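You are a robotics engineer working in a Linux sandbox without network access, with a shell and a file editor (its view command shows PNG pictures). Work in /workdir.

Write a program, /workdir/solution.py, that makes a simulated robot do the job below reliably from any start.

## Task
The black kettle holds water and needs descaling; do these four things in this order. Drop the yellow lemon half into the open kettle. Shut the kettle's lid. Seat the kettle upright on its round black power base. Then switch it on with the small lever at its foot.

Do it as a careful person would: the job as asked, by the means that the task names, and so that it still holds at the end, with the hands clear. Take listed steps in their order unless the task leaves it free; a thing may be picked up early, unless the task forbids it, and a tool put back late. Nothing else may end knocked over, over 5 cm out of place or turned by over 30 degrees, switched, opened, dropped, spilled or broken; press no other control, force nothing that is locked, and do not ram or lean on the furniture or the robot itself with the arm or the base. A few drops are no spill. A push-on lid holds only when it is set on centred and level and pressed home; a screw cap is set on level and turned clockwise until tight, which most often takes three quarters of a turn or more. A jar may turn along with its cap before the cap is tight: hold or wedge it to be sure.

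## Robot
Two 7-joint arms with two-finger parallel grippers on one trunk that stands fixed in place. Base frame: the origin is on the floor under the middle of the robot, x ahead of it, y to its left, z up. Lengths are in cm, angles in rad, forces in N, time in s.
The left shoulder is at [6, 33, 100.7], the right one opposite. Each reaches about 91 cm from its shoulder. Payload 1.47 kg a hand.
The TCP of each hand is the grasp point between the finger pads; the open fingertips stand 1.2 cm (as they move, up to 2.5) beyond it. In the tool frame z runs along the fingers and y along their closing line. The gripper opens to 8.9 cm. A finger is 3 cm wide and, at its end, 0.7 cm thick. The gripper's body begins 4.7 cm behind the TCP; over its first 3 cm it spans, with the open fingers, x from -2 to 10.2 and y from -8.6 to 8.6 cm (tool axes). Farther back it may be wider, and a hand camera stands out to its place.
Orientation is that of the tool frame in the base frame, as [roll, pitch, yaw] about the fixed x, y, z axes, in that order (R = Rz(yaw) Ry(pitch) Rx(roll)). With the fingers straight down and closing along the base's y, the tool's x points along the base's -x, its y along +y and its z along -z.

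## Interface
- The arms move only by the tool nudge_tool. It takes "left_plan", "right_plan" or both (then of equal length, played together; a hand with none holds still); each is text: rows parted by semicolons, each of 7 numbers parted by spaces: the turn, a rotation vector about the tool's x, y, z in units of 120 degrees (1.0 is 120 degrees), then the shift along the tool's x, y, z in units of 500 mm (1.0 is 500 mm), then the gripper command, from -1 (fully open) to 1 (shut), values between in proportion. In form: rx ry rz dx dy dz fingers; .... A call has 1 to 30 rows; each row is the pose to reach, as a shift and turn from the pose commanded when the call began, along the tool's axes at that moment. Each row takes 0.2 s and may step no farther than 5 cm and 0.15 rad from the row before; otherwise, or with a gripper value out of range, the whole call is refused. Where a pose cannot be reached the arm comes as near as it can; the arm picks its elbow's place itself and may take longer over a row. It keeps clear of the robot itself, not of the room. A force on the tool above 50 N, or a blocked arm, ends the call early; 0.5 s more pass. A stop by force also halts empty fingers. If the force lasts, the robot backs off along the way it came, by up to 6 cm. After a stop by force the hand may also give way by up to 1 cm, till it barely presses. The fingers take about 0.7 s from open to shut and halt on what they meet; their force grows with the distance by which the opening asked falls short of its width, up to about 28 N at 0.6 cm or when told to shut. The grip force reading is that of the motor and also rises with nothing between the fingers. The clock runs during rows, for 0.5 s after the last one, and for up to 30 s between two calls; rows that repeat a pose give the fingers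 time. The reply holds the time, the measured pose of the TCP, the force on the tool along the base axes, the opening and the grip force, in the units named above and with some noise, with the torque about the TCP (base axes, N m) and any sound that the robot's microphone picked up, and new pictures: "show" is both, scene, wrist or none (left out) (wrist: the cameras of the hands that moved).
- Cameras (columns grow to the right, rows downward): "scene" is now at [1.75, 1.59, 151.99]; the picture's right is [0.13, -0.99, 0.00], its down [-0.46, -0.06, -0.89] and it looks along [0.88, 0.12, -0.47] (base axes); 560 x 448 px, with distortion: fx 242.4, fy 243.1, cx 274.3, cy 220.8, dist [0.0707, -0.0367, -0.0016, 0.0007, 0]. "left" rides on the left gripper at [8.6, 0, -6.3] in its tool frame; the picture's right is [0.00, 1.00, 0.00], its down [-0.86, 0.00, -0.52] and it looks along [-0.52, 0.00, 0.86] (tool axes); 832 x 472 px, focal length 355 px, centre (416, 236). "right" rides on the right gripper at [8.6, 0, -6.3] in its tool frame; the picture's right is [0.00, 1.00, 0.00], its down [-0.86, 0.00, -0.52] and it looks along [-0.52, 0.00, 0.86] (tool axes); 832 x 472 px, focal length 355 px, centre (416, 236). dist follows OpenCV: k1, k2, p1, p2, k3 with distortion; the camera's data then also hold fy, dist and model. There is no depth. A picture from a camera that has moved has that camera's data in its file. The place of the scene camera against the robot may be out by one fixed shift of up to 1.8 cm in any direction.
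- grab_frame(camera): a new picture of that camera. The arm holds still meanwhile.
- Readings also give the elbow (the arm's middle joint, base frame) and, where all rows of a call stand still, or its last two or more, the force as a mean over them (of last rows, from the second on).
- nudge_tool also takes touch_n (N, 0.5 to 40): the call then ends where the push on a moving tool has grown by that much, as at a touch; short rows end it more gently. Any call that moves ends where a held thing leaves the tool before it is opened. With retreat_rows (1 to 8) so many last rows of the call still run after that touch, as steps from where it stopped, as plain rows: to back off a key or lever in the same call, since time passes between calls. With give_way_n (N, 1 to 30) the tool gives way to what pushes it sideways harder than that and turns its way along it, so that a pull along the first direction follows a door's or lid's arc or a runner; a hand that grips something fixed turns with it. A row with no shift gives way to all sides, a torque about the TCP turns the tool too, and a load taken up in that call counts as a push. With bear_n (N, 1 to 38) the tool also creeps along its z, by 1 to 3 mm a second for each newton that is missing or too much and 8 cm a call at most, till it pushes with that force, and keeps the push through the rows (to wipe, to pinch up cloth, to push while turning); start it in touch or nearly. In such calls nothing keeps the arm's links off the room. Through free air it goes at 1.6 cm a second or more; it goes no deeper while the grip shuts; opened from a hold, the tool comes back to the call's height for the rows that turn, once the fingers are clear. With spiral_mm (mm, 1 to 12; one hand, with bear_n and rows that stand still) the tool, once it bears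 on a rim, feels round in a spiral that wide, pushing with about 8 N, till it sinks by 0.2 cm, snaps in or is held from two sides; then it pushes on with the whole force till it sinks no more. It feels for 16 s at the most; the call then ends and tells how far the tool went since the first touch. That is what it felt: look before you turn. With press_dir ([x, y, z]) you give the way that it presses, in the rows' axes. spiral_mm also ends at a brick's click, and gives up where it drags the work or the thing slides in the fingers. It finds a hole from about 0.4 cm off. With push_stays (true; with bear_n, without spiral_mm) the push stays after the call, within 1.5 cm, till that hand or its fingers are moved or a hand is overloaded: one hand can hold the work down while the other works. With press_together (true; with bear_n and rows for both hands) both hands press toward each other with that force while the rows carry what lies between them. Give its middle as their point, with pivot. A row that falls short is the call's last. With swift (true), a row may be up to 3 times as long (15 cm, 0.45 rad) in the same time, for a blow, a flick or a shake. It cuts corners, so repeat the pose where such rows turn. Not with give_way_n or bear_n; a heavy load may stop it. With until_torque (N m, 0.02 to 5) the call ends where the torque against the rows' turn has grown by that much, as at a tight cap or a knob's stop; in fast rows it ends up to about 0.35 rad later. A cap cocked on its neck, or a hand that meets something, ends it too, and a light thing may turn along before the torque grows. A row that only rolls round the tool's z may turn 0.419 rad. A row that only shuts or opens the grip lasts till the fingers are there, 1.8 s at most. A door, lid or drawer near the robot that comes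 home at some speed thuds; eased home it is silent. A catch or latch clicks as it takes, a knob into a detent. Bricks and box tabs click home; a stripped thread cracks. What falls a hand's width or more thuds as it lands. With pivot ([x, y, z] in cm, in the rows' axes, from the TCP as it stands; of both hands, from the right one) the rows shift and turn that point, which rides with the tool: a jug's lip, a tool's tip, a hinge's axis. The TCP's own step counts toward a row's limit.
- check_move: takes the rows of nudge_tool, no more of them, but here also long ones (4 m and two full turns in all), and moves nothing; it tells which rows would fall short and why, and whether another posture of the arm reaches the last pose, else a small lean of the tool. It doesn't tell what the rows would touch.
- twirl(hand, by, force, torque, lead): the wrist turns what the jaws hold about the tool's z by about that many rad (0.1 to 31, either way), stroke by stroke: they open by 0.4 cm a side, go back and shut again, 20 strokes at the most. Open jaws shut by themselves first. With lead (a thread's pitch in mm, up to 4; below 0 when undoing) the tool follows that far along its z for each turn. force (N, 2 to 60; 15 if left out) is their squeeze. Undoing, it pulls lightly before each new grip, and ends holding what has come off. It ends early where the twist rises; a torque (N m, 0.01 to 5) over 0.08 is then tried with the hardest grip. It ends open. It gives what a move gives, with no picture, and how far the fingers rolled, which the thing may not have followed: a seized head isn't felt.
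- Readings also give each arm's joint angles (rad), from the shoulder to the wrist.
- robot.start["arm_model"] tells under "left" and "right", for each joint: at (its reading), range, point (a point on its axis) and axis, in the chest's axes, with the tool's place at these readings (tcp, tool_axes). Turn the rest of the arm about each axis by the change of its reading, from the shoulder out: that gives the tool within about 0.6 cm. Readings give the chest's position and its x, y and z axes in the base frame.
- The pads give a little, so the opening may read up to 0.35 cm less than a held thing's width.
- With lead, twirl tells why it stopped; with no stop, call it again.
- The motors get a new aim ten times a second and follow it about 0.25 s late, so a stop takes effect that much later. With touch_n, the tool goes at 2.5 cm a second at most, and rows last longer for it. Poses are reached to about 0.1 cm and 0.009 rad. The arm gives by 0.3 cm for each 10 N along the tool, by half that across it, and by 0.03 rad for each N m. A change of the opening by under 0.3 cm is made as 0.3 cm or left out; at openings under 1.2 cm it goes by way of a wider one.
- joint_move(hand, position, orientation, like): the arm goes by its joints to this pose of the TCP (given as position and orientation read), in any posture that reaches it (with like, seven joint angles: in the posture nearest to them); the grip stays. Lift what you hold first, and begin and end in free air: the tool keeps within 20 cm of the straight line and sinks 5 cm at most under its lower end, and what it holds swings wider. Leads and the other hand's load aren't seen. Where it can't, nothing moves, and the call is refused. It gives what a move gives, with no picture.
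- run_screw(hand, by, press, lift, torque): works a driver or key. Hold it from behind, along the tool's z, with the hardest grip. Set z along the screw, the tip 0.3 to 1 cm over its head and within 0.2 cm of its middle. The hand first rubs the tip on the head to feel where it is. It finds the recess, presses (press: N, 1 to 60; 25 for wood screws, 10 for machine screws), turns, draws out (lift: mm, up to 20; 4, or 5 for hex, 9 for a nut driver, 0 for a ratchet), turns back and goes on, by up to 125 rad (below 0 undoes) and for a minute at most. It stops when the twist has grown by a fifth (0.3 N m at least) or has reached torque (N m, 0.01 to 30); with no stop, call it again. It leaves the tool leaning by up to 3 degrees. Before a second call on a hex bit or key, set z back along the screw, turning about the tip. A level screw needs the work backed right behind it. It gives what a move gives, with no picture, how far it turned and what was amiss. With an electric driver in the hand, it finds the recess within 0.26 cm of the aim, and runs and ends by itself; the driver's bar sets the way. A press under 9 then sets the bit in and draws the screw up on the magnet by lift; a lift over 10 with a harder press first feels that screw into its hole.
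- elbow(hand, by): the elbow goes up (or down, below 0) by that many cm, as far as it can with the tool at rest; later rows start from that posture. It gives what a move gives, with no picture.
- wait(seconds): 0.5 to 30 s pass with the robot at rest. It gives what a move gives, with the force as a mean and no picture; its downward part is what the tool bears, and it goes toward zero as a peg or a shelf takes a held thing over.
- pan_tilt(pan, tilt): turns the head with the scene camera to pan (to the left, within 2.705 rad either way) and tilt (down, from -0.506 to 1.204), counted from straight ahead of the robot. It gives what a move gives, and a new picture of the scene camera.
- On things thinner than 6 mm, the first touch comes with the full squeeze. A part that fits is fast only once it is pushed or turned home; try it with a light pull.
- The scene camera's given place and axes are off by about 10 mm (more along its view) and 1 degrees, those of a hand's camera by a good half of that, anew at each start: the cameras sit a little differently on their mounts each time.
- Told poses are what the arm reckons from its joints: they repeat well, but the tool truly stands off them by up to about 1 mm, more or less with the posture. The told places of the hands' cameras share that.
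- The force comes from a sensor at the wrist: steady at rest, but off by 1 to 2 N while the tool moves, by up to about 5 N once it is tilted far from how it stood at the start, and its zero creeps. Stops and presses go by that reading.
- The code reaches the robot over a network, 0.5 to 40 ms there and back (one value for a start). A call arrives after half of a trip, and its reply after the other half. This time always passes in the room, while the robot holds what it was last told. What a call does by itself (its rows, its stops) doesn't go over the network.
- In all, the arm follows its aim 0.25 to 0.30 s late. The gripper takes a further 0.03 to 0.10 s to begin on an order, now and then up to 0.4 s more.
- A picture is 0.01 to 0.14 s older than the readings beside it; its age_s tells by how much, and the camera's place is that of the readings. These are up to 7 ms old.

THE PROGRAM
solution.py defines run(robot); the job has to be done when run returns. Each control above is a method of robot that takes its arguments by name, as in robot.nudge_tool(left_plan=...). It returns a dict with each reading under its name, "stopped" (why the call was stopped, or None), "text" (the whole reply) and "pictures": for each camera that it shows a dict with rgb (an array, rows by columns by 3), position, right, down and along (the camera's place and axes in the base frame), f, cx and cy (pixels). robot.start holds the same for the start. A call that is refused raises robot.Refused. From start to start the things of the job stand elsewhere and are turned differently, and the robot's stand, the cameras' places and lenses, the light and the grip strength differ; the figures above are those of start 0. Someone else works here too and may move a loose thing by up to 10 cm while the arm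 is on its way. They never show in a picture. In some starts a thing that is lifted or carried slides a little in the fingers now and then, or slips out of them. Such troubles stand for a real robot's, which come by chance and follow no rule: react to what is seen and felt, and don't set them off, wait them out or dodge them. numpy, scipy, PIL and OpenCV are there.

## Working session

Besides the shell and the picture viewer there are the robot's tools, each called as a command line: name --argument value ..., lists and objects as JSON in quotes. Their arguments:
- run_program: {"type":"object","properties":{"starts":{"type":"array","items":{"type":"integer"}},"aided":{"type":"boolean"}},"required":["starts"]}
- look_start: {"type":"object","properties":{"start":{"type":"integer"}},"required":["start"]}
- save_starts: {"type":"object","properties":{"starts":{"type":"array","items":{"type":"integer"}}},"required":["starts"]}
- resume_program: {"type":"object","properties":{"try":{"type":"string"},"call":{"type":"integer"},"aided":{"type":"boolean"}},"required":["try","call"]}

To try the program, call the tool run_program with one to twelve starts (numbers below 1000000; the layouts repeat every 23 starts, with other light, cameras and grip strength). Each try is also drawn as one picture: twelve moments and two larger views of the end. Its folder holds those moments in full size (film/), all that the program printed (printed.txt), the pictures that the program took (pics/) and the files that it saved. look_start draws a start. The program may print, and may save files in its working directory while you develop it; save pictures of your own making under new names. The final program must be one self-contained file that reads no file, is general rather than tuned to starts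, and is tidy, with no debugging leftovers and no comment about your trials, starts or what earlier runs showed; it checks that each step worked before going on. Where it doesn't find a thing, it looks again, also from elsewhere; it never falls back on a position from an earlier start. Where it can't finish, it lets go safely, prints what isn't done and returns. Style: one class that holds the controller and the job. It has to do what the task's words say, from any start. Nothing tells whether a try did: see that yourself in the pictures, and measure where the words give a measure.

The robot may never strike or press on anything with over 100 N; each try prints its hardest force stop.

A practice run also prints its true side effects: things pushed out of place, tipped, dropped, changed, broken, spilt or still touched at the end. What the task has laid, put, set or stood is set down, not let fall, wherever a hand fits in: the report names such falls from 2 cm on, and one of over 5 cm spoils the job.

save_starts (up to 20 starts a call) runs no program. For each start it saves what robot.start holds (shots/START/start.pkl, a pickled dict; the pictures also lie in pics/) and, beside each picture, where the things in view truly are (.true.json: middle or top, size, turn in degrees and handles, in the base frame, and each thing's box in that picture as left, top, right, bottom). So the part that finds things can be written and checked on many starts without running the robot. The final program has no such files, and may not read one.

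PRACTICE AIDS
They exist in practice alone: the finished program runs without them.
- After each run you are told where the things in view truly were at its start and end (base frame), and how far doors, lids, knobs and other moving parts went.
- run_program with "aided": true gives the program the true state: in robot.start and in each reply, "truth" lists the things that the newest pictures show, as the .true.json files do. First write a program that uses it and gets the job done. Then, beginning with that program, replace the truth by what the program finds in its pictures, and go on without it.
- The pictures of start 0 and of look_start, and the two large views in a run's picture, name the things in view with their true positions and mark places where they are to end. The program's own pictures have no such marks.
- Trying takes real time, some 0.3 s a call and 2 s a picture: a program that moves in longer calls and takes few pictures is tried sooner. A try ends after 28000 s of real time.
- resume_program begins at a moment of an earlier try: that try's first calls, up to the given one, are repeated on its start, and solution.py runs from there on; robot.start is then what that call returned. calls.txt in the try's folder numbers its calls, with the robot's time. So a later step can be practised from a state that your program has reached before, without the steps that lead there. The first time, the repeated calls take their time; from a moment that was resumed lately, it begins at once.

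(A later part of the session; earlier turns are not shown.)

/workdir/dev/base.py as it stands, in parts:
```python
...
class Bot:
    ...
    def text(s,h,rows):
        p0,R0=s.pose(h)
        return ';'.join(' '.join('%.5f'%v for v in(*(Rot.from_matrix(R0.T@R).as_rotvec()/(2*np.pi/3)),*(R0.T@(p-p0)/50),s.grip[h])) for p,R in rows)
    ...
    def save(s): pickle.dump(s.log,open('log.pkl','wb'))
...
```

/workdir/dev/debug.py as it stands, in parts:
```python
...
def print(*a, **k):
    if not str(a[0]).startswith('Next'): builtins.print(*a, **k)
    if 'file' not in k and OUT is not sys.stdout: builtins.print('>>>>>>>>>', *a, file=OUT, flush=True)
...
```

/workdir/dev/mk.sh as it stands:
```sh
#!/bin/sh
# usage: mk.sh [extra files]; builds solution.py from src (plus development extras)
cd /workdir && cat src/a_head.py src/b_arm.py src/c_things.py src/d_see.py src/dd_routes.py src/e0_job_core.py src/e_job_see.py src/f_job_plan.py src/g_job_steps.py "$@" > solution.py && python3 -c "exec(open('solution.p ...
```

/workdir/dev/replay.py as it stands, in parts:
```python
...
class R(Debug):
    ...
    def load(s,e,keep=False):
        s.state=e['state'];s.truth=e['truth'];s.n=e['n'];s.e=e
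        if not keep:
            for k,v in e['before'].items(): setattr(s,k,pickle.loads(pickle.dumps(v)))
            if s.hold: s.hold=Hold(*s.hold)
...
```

View /workdir/runs/053_start290/film.png

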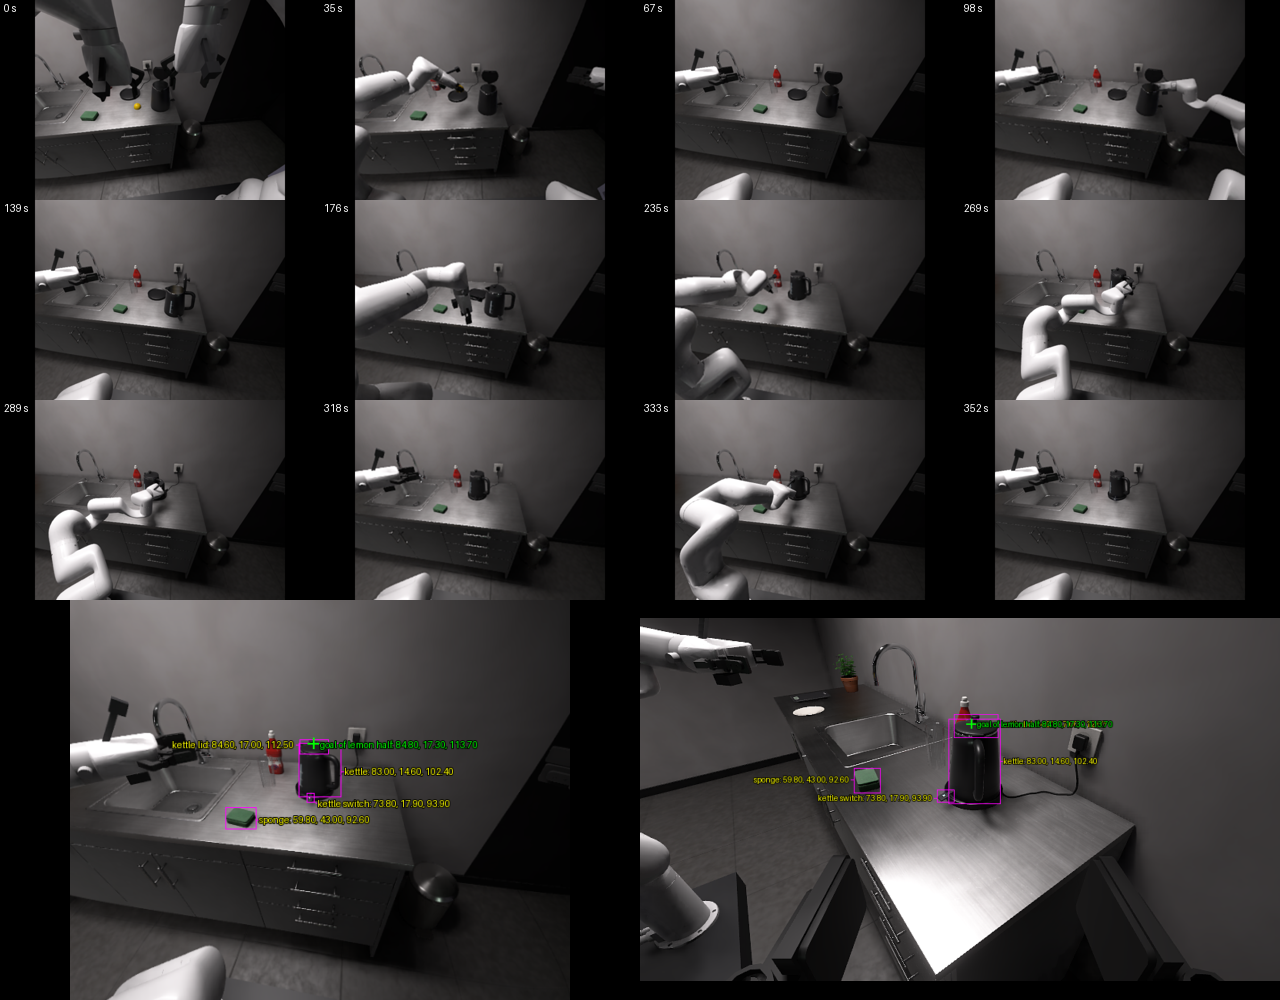

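```bash
cd /workdir; cat dev/mont.py; ls runs/053_start290/pics | grep png | tr '\n' ' '; grep -n wait runs/053_start290/calls.txt; cat runs/053_start290/pics/100_left.json 2>/dev/null | head -30; for r in runs/052_* runs/053_*; do echo $r $(grep -c wait $r/calls.txt) $(grep -c pan_tilt $r/calls.txt) $(grep -ci "stop\|refus" $r/calls.txt); done
```

```text
import sys
from PIL import Image
import numpy as np
# usage: mont.py out cols scale gamma files...
out,cols,sc,g=sys.argv[1],int(sys.argv[2]),float(sys.argv[3]),float(sys.argv[4]);fs=sys.argv[5:]
ims=[Image.open(f).convert('RGB') for f in fs]
ims=[Image.fromarray((255*(np.array(i)/255.)**g).astype('uint8')).resize((int(i.width*sc),int(i.height*sc)),Image.LANCZOS) for i in ims]
w=max(i.width for i in ims);h=max(i.height for i in ims)
W=Image.new('RGB',(w*cols,h*((len(ims)+cols-1)//cols)))
for k,i in enumerate(ims): W.paste(i,((k%cols)*w,(k//cols)*h))
W.save(out)
000_left.png 000_right.png 000_scene.png 009_scene.png 010_scene.png 011_left.png 012_right.png 016_scene.png 017_left.png 018_right.png 020_scene.png 021_left.png 022_right.png 032_scene.png 033_left.png 034_right.png 036_scene.png 037_left.png 038_right.png 040_scene.png 041_left.png 042_right.png 045_scene.png 046_left.png 047_right.png 058_scene.png 059_scene.png 060_left.png 061_right.png 069_scene.png 070_left.png 071_right.png 073_scene.png 074_left.png 075_right.png 084_scene.png 085_left.png 086_right.png 091_scene.png 092_left.png 093_right.png 100_scene.png 101_left.png 102_right.png 115_scene.png 116_scene.png 117_left.png 118_right.png 124_scene.png 125_left.png 126_right.png 128_scene.png 129_left.png 130_right.png 139_scene.png 140_scene.png 141_left.png 142_right.png 151_scene.png 152_left.png 153_right.png 155_scene.png 156_left.png 157_right.png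 164_scene.png 165_left.png 166_right.png 169_scene.png 170_left.png 171_right.png 174_scene.png 175_left.png 176_right.png 182_scene.png 183_left.png 184_right.png 197_scene.png 198_scene.png 199_left.png 200_right.png 206_scene.png 207_left.png 208_right.png 210_scene.png 211_left.png 212_right.png 219_scene.png 220_left.png 221_right.png 224_scene.png 225_left.png 226_right.png 228_scene.png 229_left.png 230_right.png 233_scene.png 234_left.png 235_right.png 238_scene.png 239_left.png 240_right.png 242_scene.png 243_left.png 244_right.png 249_scene.png 250_left.png 251_right.png 262_scene.png 263_scene.png 264_left.png 265_right.png 270_scene.png 271_left.png 272_right.png 274_scene.png 275_left.png 276_right.png 280_scene.png 281_left.png 282_right.png 287_scene.png 288_scene.png 289_left.png 290_right.png 40:40 49.1 s wait
runs/052_start276 1 10 0
runs/052_start277 1 5 0
runs/052_start278 1 5 0
runs/052_start279 1 6 0
runs/052_start280 1 5 0
runs/052_start281 1 5 0
runs/052_start282 1 5 0
runs/052_start283 1 6 0
runs/052_start284 1 5 0
runs/052_start285 1 5 0
runs/052_start286 1 7 0
runs/052_start287 1 5 0
runs/053_start288 1 10 0
runs/053_start289 1 5 0
runs/053_start290 1 7 0
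runs/053_start291 1 6 0
runs/053_start292 1 6 0
runs/053_start293 1 5 0
runs/053_start294 1 6 0
runs/053_start295 1 5 0
runs/053_start296 1 5 0
runs/053_start297 1 5 0
runs/053_start298 1 5 0
runs/053_start299 1 5 0
```

```bash
cd /workdir; python3 - <<'EOF'
from PIL import Image, ImageDraw
import numpy as np, glob, re, json
P='runs/053_start290/pics/'
def g(f,gam=0.55): return Image.fromarray((255*(np.array(Image.open(f).convert('RGB'))/255.)**gam).astype('uint8'))
fs=['174_scene','175_left','176_right','182_scene','183_left','184_right','198_scene','199_left','200_right','263_scene','264_left','265_right']
W=Image.new('RGB',(560+2*720,4*408))
for k,f in enumerate(fs):
    i=g(P+f+'.png'); 
    i=i.resize((int(i.width*408/i.height),408)); ImageDraw.Draw(i).text((4,4),f,fill='yellow'); W.paste(i,([0,520,1250][k%3],408*(k//3)))
W.save('/tmp/a.png')
EOF
python3 - <<'EOF'
from PIL import Image, ImageDraw
import numpy as np, glob, re, json, os
runs=sorted(glob.glob('/workdir/runs/052_*')+glob.glob('/workdir/runs/053_*'))
W=Image.new('RGB',(6*320,4*280))
for k,r in enumerate(runs):
    lines=[l.split() for l in open(r+'/calls.txt')]
    w=[i for i,l in enumerate(lines) if l[-1]=='wait'][0]
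    n=3+sum(l[-1] in('grab_frame','pan_tilt') or True for l in lines[:0])
    pics=sorted(f for f in os.listdir(r+'/pics') if f.endswith('png') and not f.startswith('000'))
    grabs=[i for i,l in enumerate(lines) if l[-1] in('grab_frame','pan_tilt')]
    after=[pics[j] for j,i in enumerate(grabs) if i>w][:3]
    best=None
    for f in after[1:]:
        c=json.load(open(r+'/pics/'+f[:-3]+'json')); 
        if best is None or np.array(c['along'])[2]<best[0]: best=(np.array(c['along'])[2],f)
    i=Image.open(r+'/pics/'+best[1]).convert('RGB').crop((146,0,686,472))
    i=Image.fromarray((255*(np.array(i)/255.)**0.5).astype('uint8')).resize((320,280))
    ImageDraw.Draw(i).text((4,4),r[-3:]+' '+best[1],fill='cyan'); W.paste(i,(320*(k%6),280*(k//6)))
W.save('/tmp/b.png')
EOF
```

```text
(no output)
```

View /tmp/a.png

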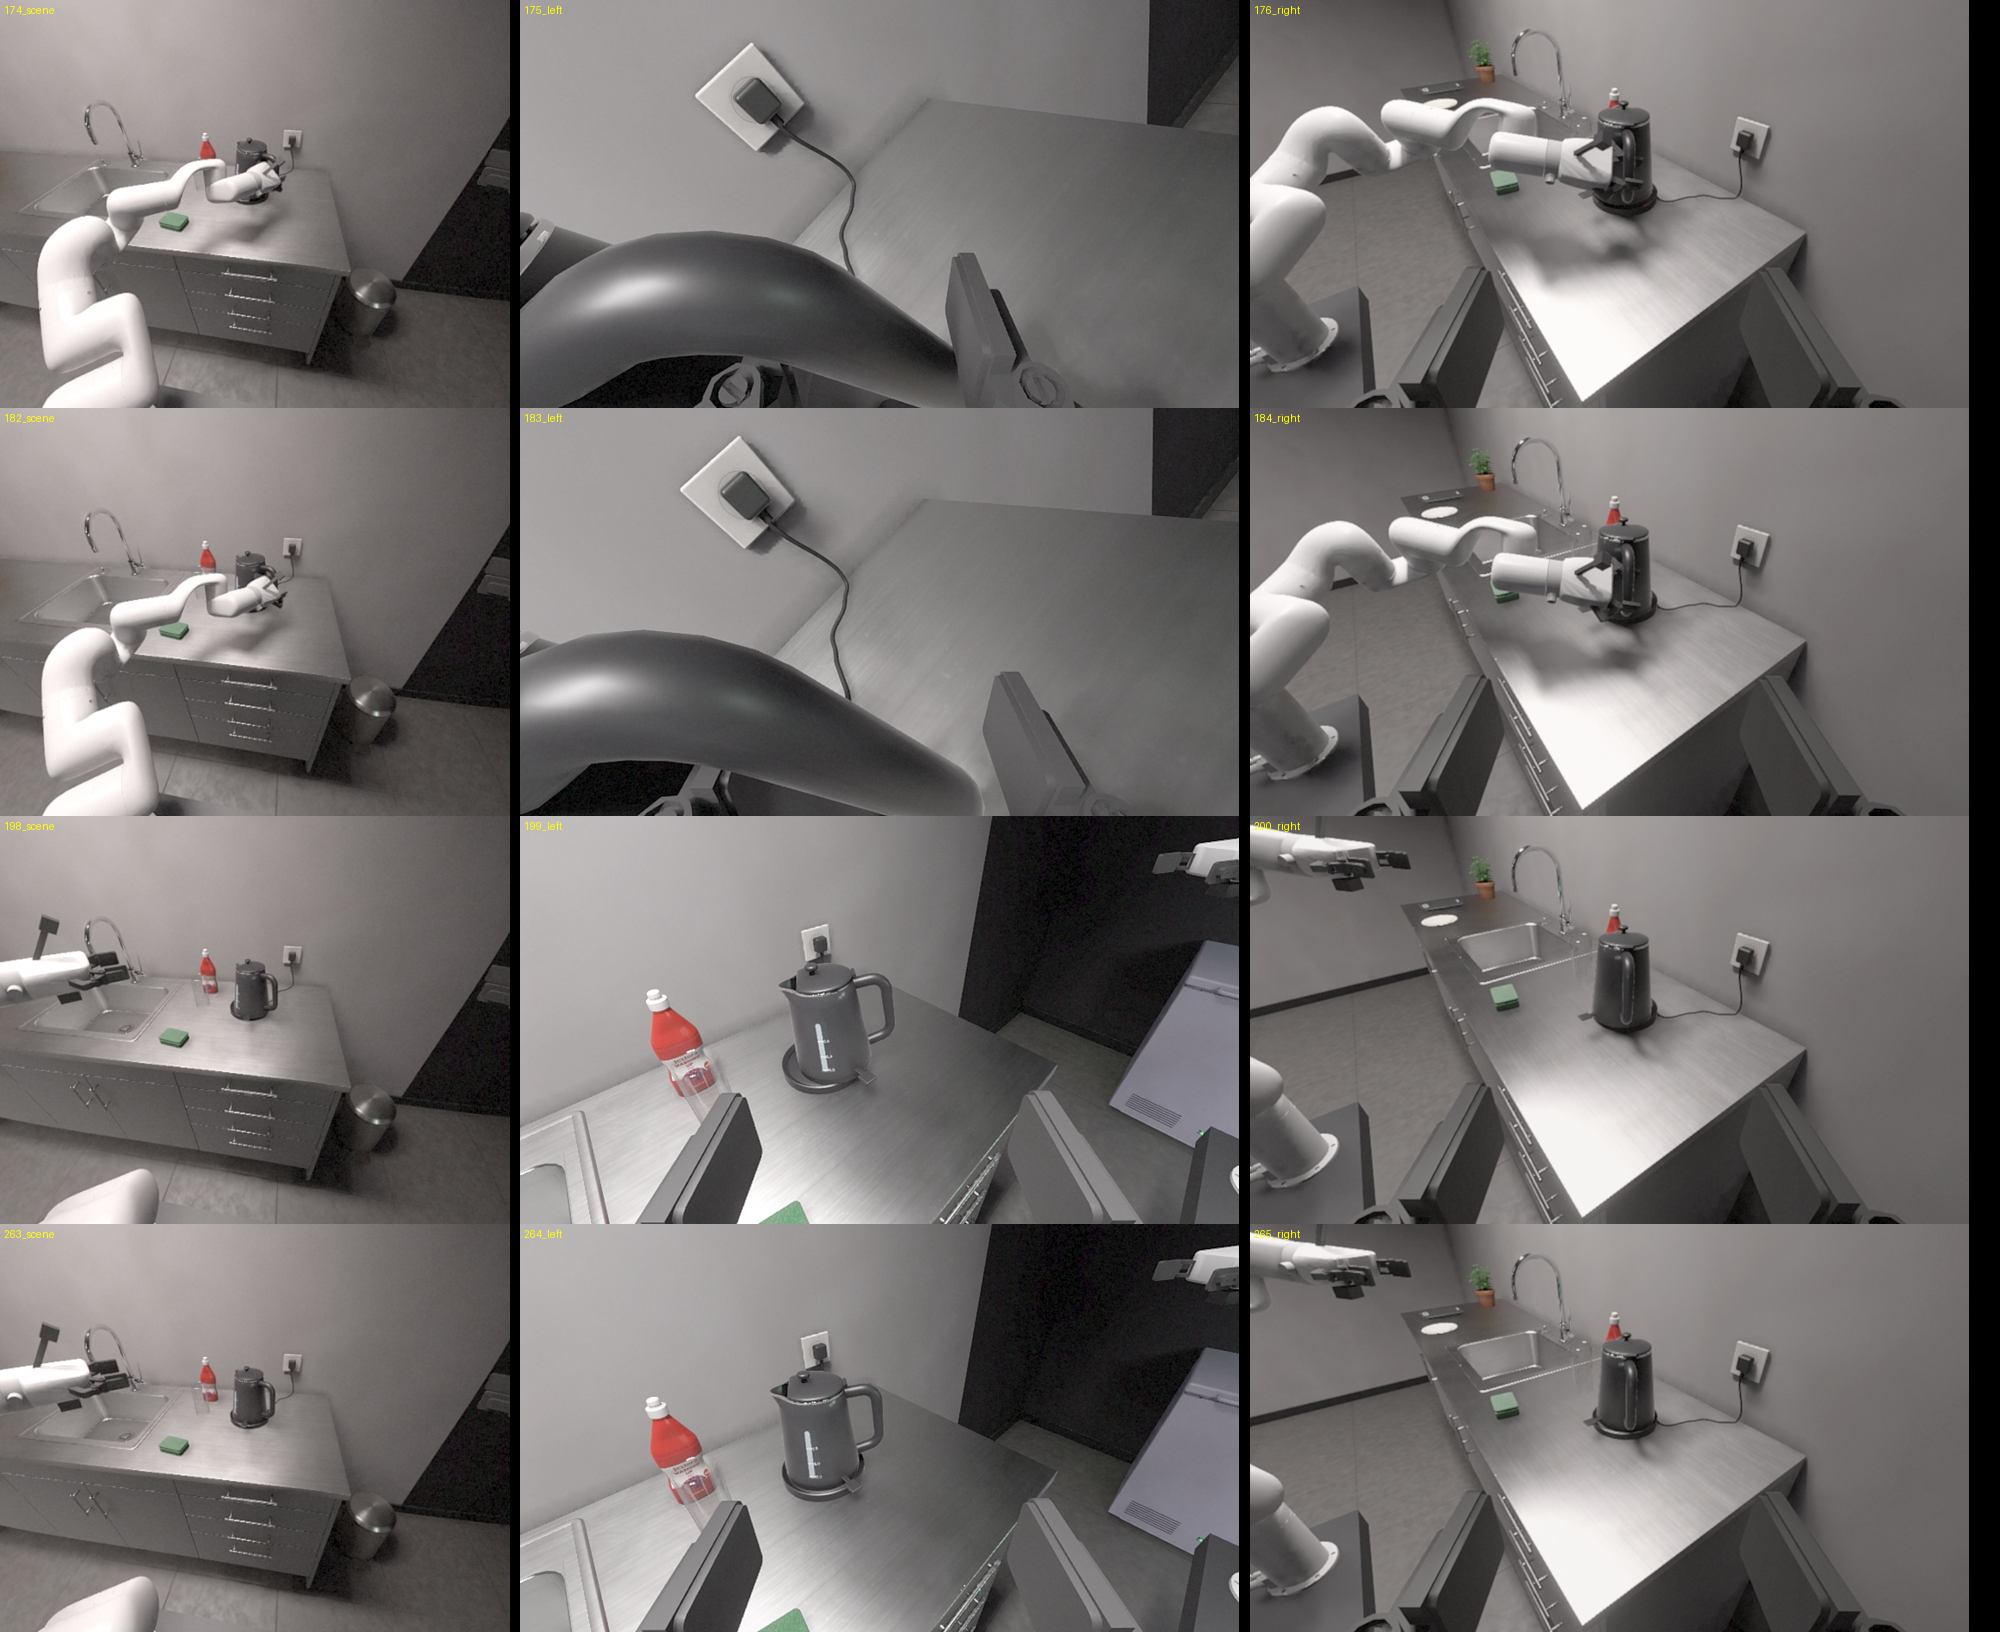

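View /tmp/b.png

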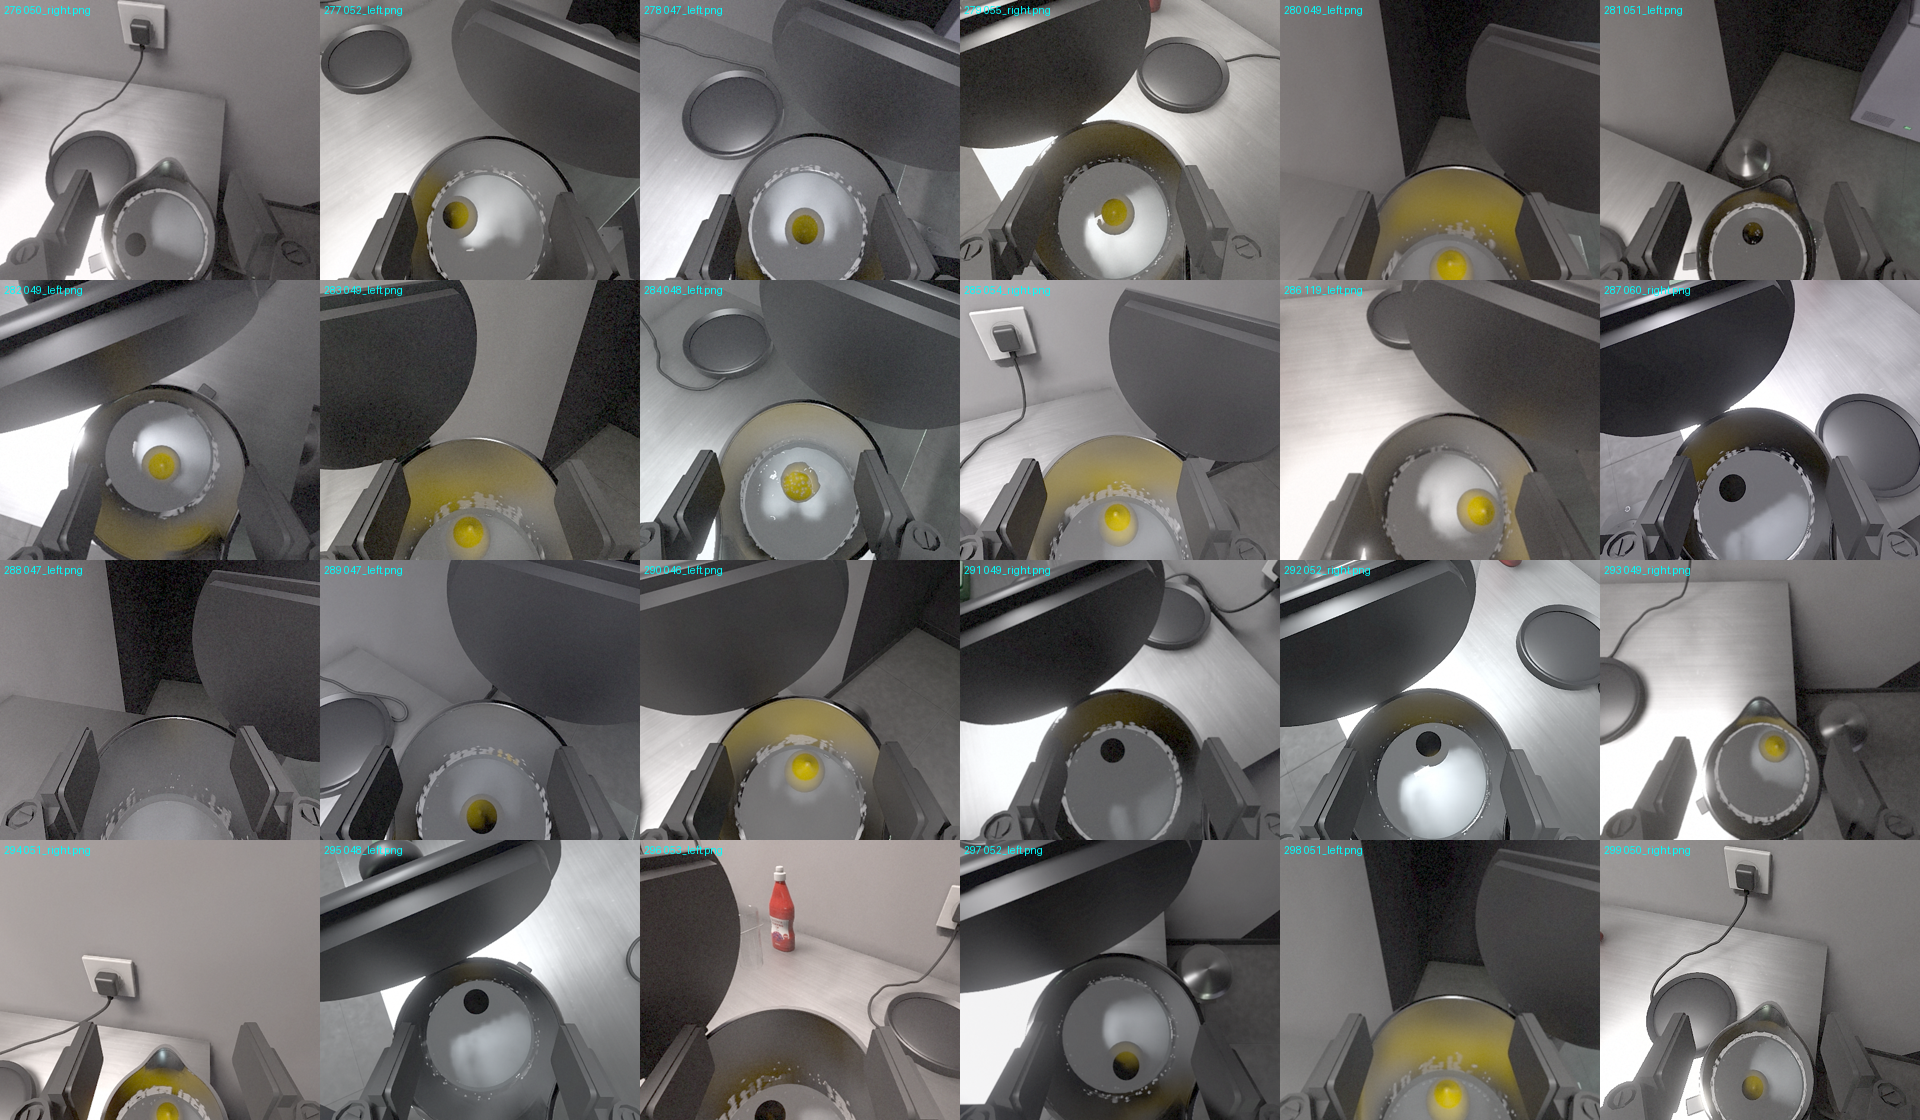

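```bash
cd /workdir; cat dev/replay.py | head -60; sed -n 140,182p runs/053_start290/calls.txt | tr '\n' ';'; python3 - <<'EOF'
from PIL import Image, ImageDraw
import numpy as np, os
P='/workdir/runs/053_start288/pics/'
fs=sorted(f for f in os.listdir(P) if f.endswith('png'))
print(fs)
EOF
```

```text
exec(open('/workdir/dev/lib.py').read())
exec(''.join(open(f'/workdir/src/{f}.py').read() for f in('e0_job_core','e_job_see','f_job_plan','g_job_steps')))
exec(open('/workdir/dev/debug.py').read())
class R(Debug):
    def __init__(s):
        class Rb: start={}
        Descaler.__init__(s,Rb);s.log=[];s.n=0;s.truth={}
    def load(s,e,keep=False):
        s.state=e['state'];s.truth=e['truth'];s.n=e['n'];s.e=e
        if not keep:
            for k,v in e['before'].items(): setattr(s,k,pickle.loads(pickle.dumps(v)))
            if s.hold: s.hold=Hold(*s.hold)
    def call(s,c,camera): return {'pictures':{camera:s.e['pics'][CAMERAS.index(camera)]}}
    def draw(s,names=('kettle','base','lemon'),gamma=.6):
        out=[]
        for v in s.views:
            im=cv2.resize((255*(v['rgb']/255.)**gamma).astype('uint8'),None,fx=2,fy=2,interpolation=cv2.INTER_CUBIC)
            for n,c in zip(('kettle','base','lemon'),((0,255,0),(255,0,0),(0,0,255))):
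                if n in s.poses and n in names:
                    P,_=outline(v,s.mounts[v['mount']],s.poses[n],s.parts(n),s.hidden(v,n))
                    for p in s.pixels(v,placed(s.poses[n],P)): cv2.circle(im,(int(2*p[0]+.5),int(2*p[1]+.5)),1,c,-1)
            c=np.clip(s.pixels(v,s.poses['kettle'][:3]+8*UP)*2,300,[im.shape[1]-300,im.shape[0]-300]).astype(int)
            out.append(im[c[1]-300:c[1]+300,c[0]-300:c[0]+300])
        return np.hstack(out)
def logs(run): return pickle.load(open(f'/workdir/runs/{run}/log.pkl','rb'))
140 185.5 s grab_frame;141 190.2 s nudge_tool;142 191.6 s nudge_tool;143 195.1 s nudge_tool;144 196.4 s nudge_tool;145 197.7 s nudge_tool;146 197.7 s grab_frame;147 197.8 s grab_frame;148 197.8 s grab_frame;149 200.0 s nudge_tool;150 202.6 s nudge_tool;151 202.6 s grab_frame;152 202.7 s grab_frame;153 202.8 s grab_frame;154 204.9 s nudge_tool;155 213.2 s nudge_tool;156 213.3 s grab_frame;157 213.3 s grab_frame;158 213.4 s grab_frame;159 215.4 s nudge_tool;160 217.9 s nudge_tool;161 218.9 s nudge_tool;162 219.9 s nudge_tool;163 223.1 s nudge_tool;164 223.2 s grab_frame;165 223.2 s grab_frame;166 223.3 s grab_frame;167 225.3 s nudge_tool;168 226.3 s nudge_tool;169 230.1 s nudge_tool;170 231.9 s nudge_tool;171 233.5 s joint_move;172 235.0 s joint_move;173 236.4 s joint_move;174 237.9 s joint_move;175 239.4 s joint_move;176 240.9 s joint_move;177 242.3 s nudge_tool;178 243.3 s pan_tilt;179 243.4 s grab_frame;180 243.4 s grab_frame;181 243.5 s grab_frame;182 247.3 s nudge_tool;['000_left.png', '000_right.png', '000_scene.png', '011_scene.png', '012_scene.png', '013_left.png', '014_right.png', '018_scene.png', '019_left.png', '020_right.png', '022_scene.png', '023_left.png', '024_right.png', '033_scene.png', '034_left.png', '035_right.png', '037_scene.png',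 '038_left.png', '039_right.png', '041_scene.png', '042_left.png', '043_right.png', '046_scene.png', '047_left.png', '048_right.png', '055_scene.png', '056_scene.png', '057_left.png', '058_right.png', '059_scene.png', '060_scene.png', '061_left.png', '062_right.png', '069_scene.png', '070_scene.png', '071_left.png', '072_right.png', '078_scene.png', '079_scene.png', '080_left.png', '081_right.png', '087_scene.png', '088_scene.png', '089_left.png', '090_right.png', '091_scene.png', '092_scene.png', '093_left.png', '094_right.png', '099_scene.png', '100_left.png', '101_right.png', '103_scene.png', '104_left.png', '105_right.png', '114_scene.png', '115_scene.png', '116_left.png', '117_right.png', '125_scene.png', '126_left.png', '127_right.png', '129_scene.png', '130_left.png', '131_right.png', '138_scene.png', '139_left.png', '140_right.png', '144_scene.png', '145_left.png', '146_right.png', '149_scene.png', '150_left.png', '151_right.png', '158_scene.png', '159_left.png', '160_right.png', '171_scene.png', '172_scene.png', '173_left.png', '174_right.png', '179_scene.png', '180_left.png', '181_right.png', '183_scene.png', '184_left.png', '185_right.png', '189_scene.png', '190_left.png', '191_right.png', '197_scene.png', '198_scene.png', '199_left.png', '200_right.png']
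```

```bash
cd /workdir; python3 - <<'EOF'
from PIL import Image, ImageDraw
import numpy as np, os
def g(f,gam=0.5): return Image.fromarray((255*(np.array(Image.open(f).convert('RGB'))/255.)**gam).astype('uint8'))
P='runs/053_start290/pics/'
fs=['142_right','166_right','171_right','176_right','184_right','200_right','265_right','290_right']
W=Image.new('RGB',(4*480,2*560))
for k,f in enumerate(fs):
    i=g(P+f+'.png').crop((370,105,490,245+0)).crop((0,0,120,140)) if 0 else g(P+f+'.png').crop((370,110,510,273))
    i=i.resize((480,560),Image.LANCZOS); ImageDraw.Draw(i).text((4,4),f,fill='yellow'); W.paste(i,(480*(k%4),560*(k//4)))
W.save('/tmp/a.png')
P='runs/053_start288/pics/'
fs=['042_left','047_left','100_left','101_right','104_left','105_right']
W=Image.new('RGB',(3*640,2*363))
for k,f in enumerate(fs):
    i=g(P+f+'.png').resize((640,363)); ImageDraw.Draw(i).text((4,4),f,fill='yellow'); W.paste(i,(640*(k%3),363*(k//3)))
W.save('/tmp/b.png')
EOF
```

```text
(no output)
```

View /tmp/a.png

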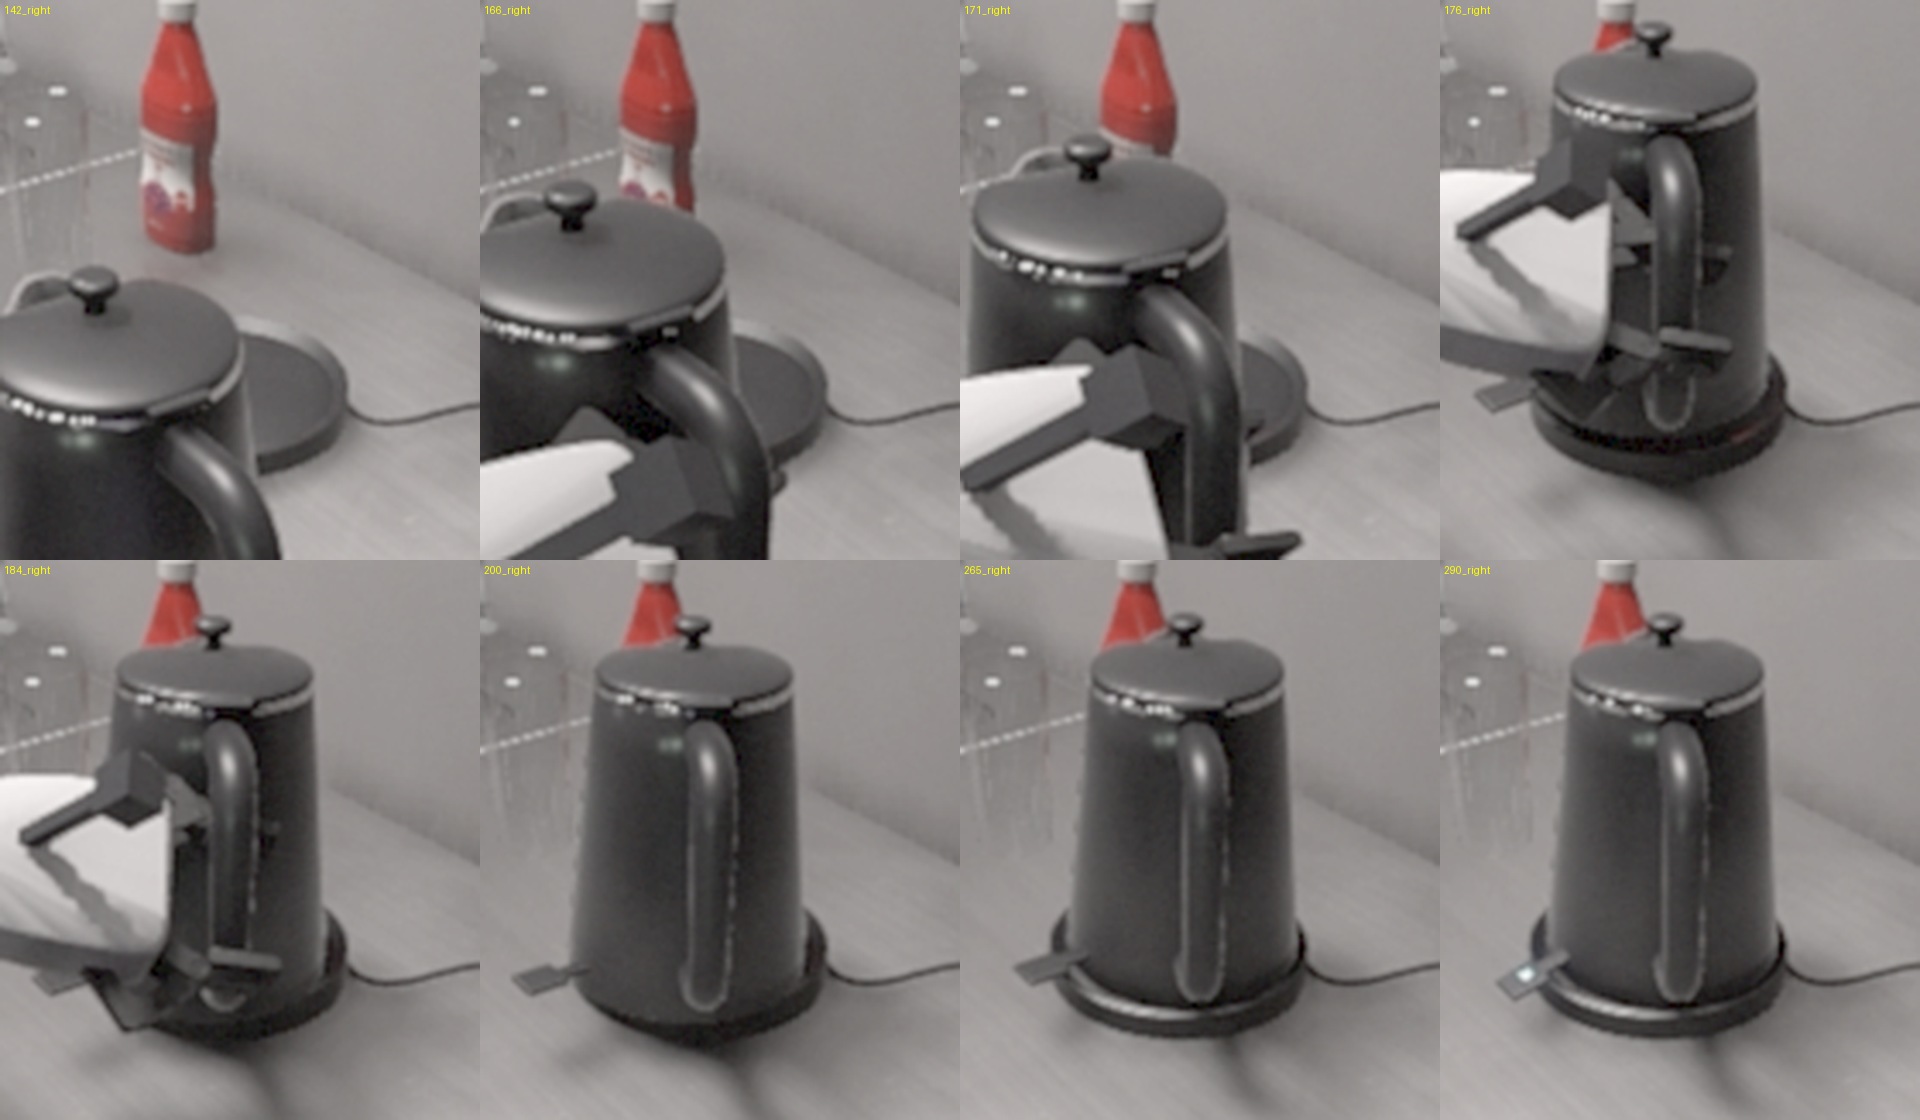

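View /tmp/b.png

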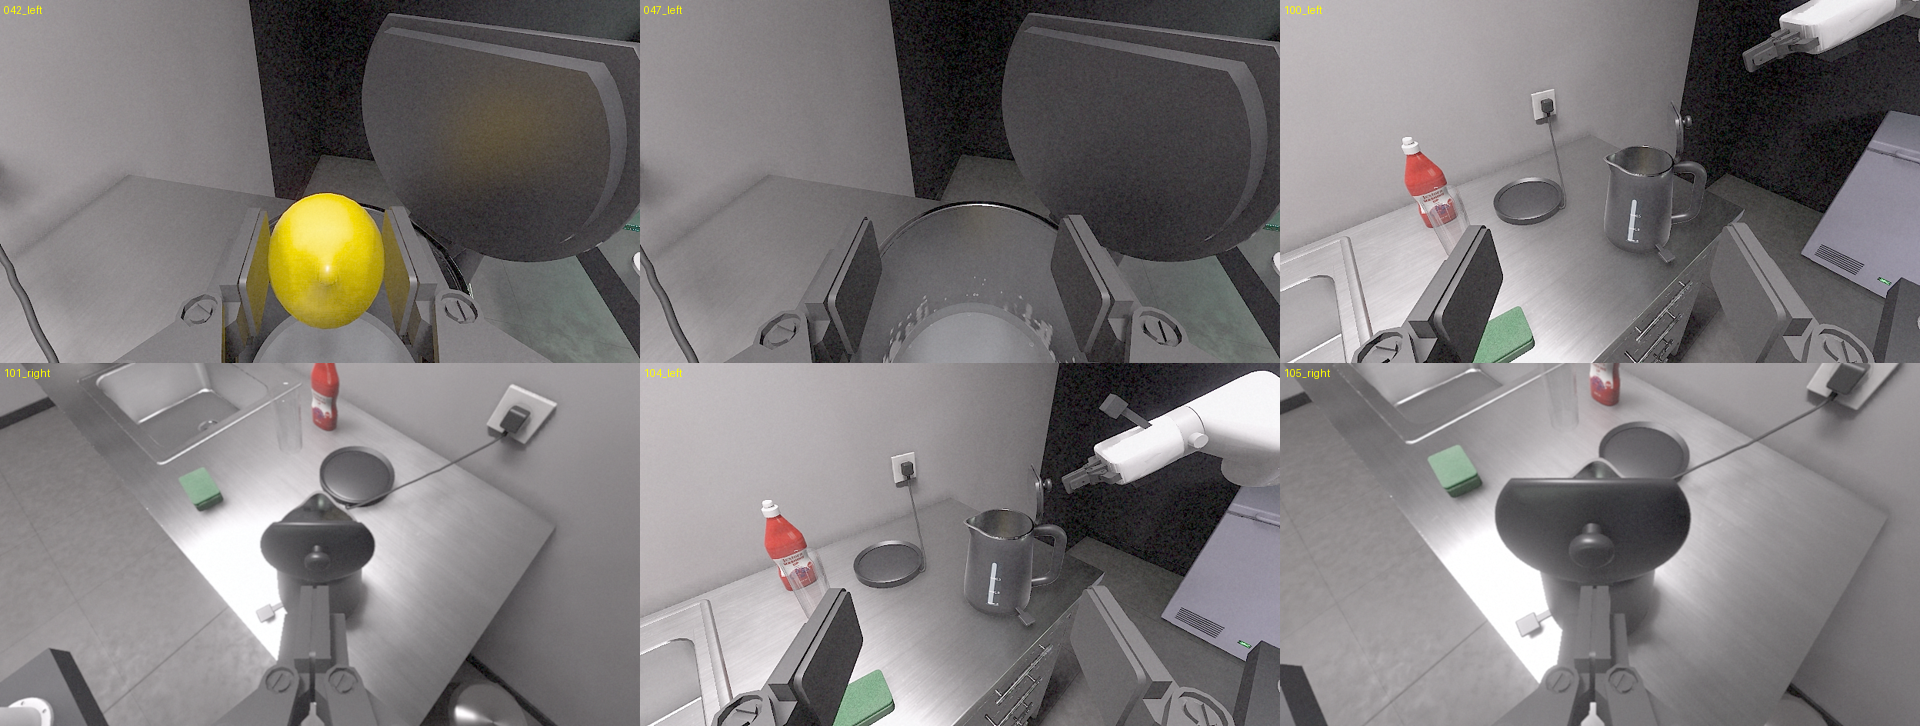

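```bash
cd /workdir; cp solution.py /workdir/dev/final_v6.py; md5sum solution.py; cat dev/debug.py; dev/mk.sh dev/debug.py
```

```text
133d1bbd1e858fb46462de207f9af379  solution.py


import pickle, time
np.set_printoptions(precision=2, suppress=True, linewidth=170)
import sys, builtins
OUT = sys.stdout
def print(*a, **k):
    if not str(a[0]).startswith('Next'): builtins.print(*a, **k)
    if 'file' not in k and OUT is not sys.stdout: builtins.print('>>>>>>>>>', *a, file=OUT, flush=True)
class Debug(Descaler):
    truth = None
    def __init__(s, robot):
        super().__init__(robot); s.truth = {}; s.log = []; s.calls = []; s.n = 0; s.t0=time.process_time()
    def say(s, *a): print('%3d %5.0f' % (s.n, s.state['clock']), *a, file=OUT, flush=True)
    def call(s, control, **k):
        s.n += 1
        try: r = super().call(control, **k)
        except Setback as e: s.say('REFUSED', str(e)[:150]); raise
        for t in r.get('truth') or []: s.truth.setdefault(t['name'], {}).update(t)
        for l in r['text'].splitlines():
            if l.startswith('heard'): s.say(l)
        s.calls.append((s.n, control, {a: b for a, b in k.items() if 'plan' not in a}, {a: b for a, b in s.state.items() if a not in ('pictures', 'arm_model')}))
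        if r['stopped']: s.say('STOP', r['stopped'][:90], s.state['left_ft_force'], s.state['right_ft_force'])
        return r
    def true(s, n):
        T = s.truth
        if n == 'kettle' and n in T:
            k = T[n]; y = math.radians(k['yaw']); return np.array([k['centre'][0]-3.17*math.cos(y), k['centre'][1]-3.17*math.sin(y), k['centre'][2]-9.8, y, 0, 0])
        if n == 'base' and 'kettle base' in T: b = T['kettle base']; return np.array([*(b.get('top') or b['centre'])[:2], 91, 0, 0, 0])
        if n == 'lemon' and 'lemon half' in T: b = T['lemon half']; return np.array([*b['centre'][:2], b['foot_top_z'][0], 0, 0, 0])
    def fit(s, *a):
        f = super().fit(*a); s.sup.append(round(float(f.support), 2)); return f
    sup = []
    def look(s, *names):
        before = dict(poses={k: v.copy() for k, v in s.poses.items()}, mounts=s.mounts.copy(), mount_trust=s.mount_trust.copy(), lid=s.lid, hold=s.hold and tuple(s.hold))
        s.line = ''; r = super().look(*names); s.say('look', s.line)
        s.log.append(dict(n=s.n, names=names, before=before, truth=pickle.loads(pickle.dumps(s.truth)), state={k: v for k, v in s.state.items() if k not in ('pictures', 'text', 'arm_model')},
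                          pics=[{k: v for k, v in w.items() if k not in ('black', 'yellow', 'green', 'red', 'robot')} for w in s.views]))
        return r
    line = ''
    def find(s, n):
        s.sup = []; ok = super().find(n); s.line += f' {n[0].upper()}' + '/'.join('%d' % (100*v) for v in s.sup[:1] + sorted(s.sup[1:])[-1:])
        if not ok: s.line += 'MISS'
        elif s.true(n) is not None:
            d = s.poses[n] - s.true(n)
            if n == 'lemon': d[:3] = placed(s.poses[n], 2.05 * UP) - s.true(n)[:3]; s.line += 'T%d/%d' % (np.degrees(np.hypot(*s.poses[n][4:])), s.truth['lemon half'].get('tilt', -1))
            s.line += '(%.1f %.1f' % (d[0], d[1])
            if n == 'kettle': s.line += ' z%.1f y%.0f t%.1f/%d' % (d[2], np.degrees(wrap(d[3])), np.degrees(np.hypot(*s.poses[n][4:])), s.truth[n]['tilt'])
            s.line += ')'
        else: s.line += str(s.poses[n][:4])
        return ok
    def approach(s, plan):
        b = plan.builder; name = b.__name__ if hasattr(b, '__name__') else b.func.__name__ + getattr(b.args[0], '__name__', '') + str(b.args[1:])
        s.say('== approach', name, plan.hand, '%.1f' % plan.cost, plan.draw[0, :6] if plan.draw is not None else '')
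        return super().approach(plan)
    def grip(s, hand, gap):
        a = s.asked[hand]; super().grip(hand, gap)
        if gap < a and s.gap(hand) > gap + .1: s.say('grip', gap, s.gap(hand), s.state[hand + '_ft_force'], s.state[hand + '_moment'])
    def lid_standing(s):
        v = super().lid_standing(); s.say('lid %.2f' % v); return v
    def lemon_shows_inside(s):
        v = super().lemon_shows_inside(); s.say('inside', v); return v
    def lamp_glow(s):
        v = super().lamp_glow(); s.say('lamp %.0f' % v); return v
    def run(s):
        try: super().run()
        finally:
            s.say('end cpu %.0f' % (time.process_time()-s.t0)); pickle.dump(s.log, open('log.pkl', 'wb')); pickle.dump(s.calls, open('calls.pkl', 'wb'))
def run(robot):
    global OUT; OUT = open('trace.txt', 'w')
    Debug(robot).run()
1646 solution.py
```

run_program --starts '[290]' --aided true

```text
start 290: the program ran to its end; ended at 273 s after 208 calls; force stops 0; side effects: none; picture: runs/054_start290/film.png
truly, at the start (base frame, cm): lemon half middle [66.3, 10.2, 93.0], turned -175.0 degrees; kettle middle [69.2, -9.0, 100.8], turned -14.0 degrees; kettle lid middle [71.4, -9.5, 116.6], turned to 81.8 degrees (shut 0.0, open 82.0); kettle base top [84.5, 17.4, 92.7], turned 139.0 degrees; kettle switch middle [69.3, -18.9, 93.2], turned to 0.0 degrees (shut 0.0, open 14.0)
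truly, at the end (base frame, cm): kettle middle [82.9, 15.2, 102.4], turned -126.0 degrees; kettle lid middle [84.6, 17.4, 112.5], turned to -0.0 degrees (shut 0.0, open 82.0); kettle switch middle [73.8, 18.9, 93.9], turned to 14.0 degrees (shut 0.0, open 14.0); sponge middle [59.8, 43.0, 92.6]
truly, parts that move: kettle lid turns from 0 (shut) to 82 (open) degrees: 81.8 at the start, -0 to 81.9 on the way, -0 at the end; kettle switch turns from 0 (shut) to 14 (open) degrees: 0 at the start, 0 to 14 on the way, 14 at the end; top sink unit drawer slides from 0 (shut) to 475 (open) mm: 0 at the start, 0 to 0 on the way, 0 at the end; second sink unit drawer slides from 0 (shut) to 475 (open) mm: 0 at the start, 0 to 0 on the way, 0 at the end; third sink unit drawer slides from 0 (shut) to 475 (open) mm: 0 at the start, 0 to 0 on the way, 0 at the end
Done.
```

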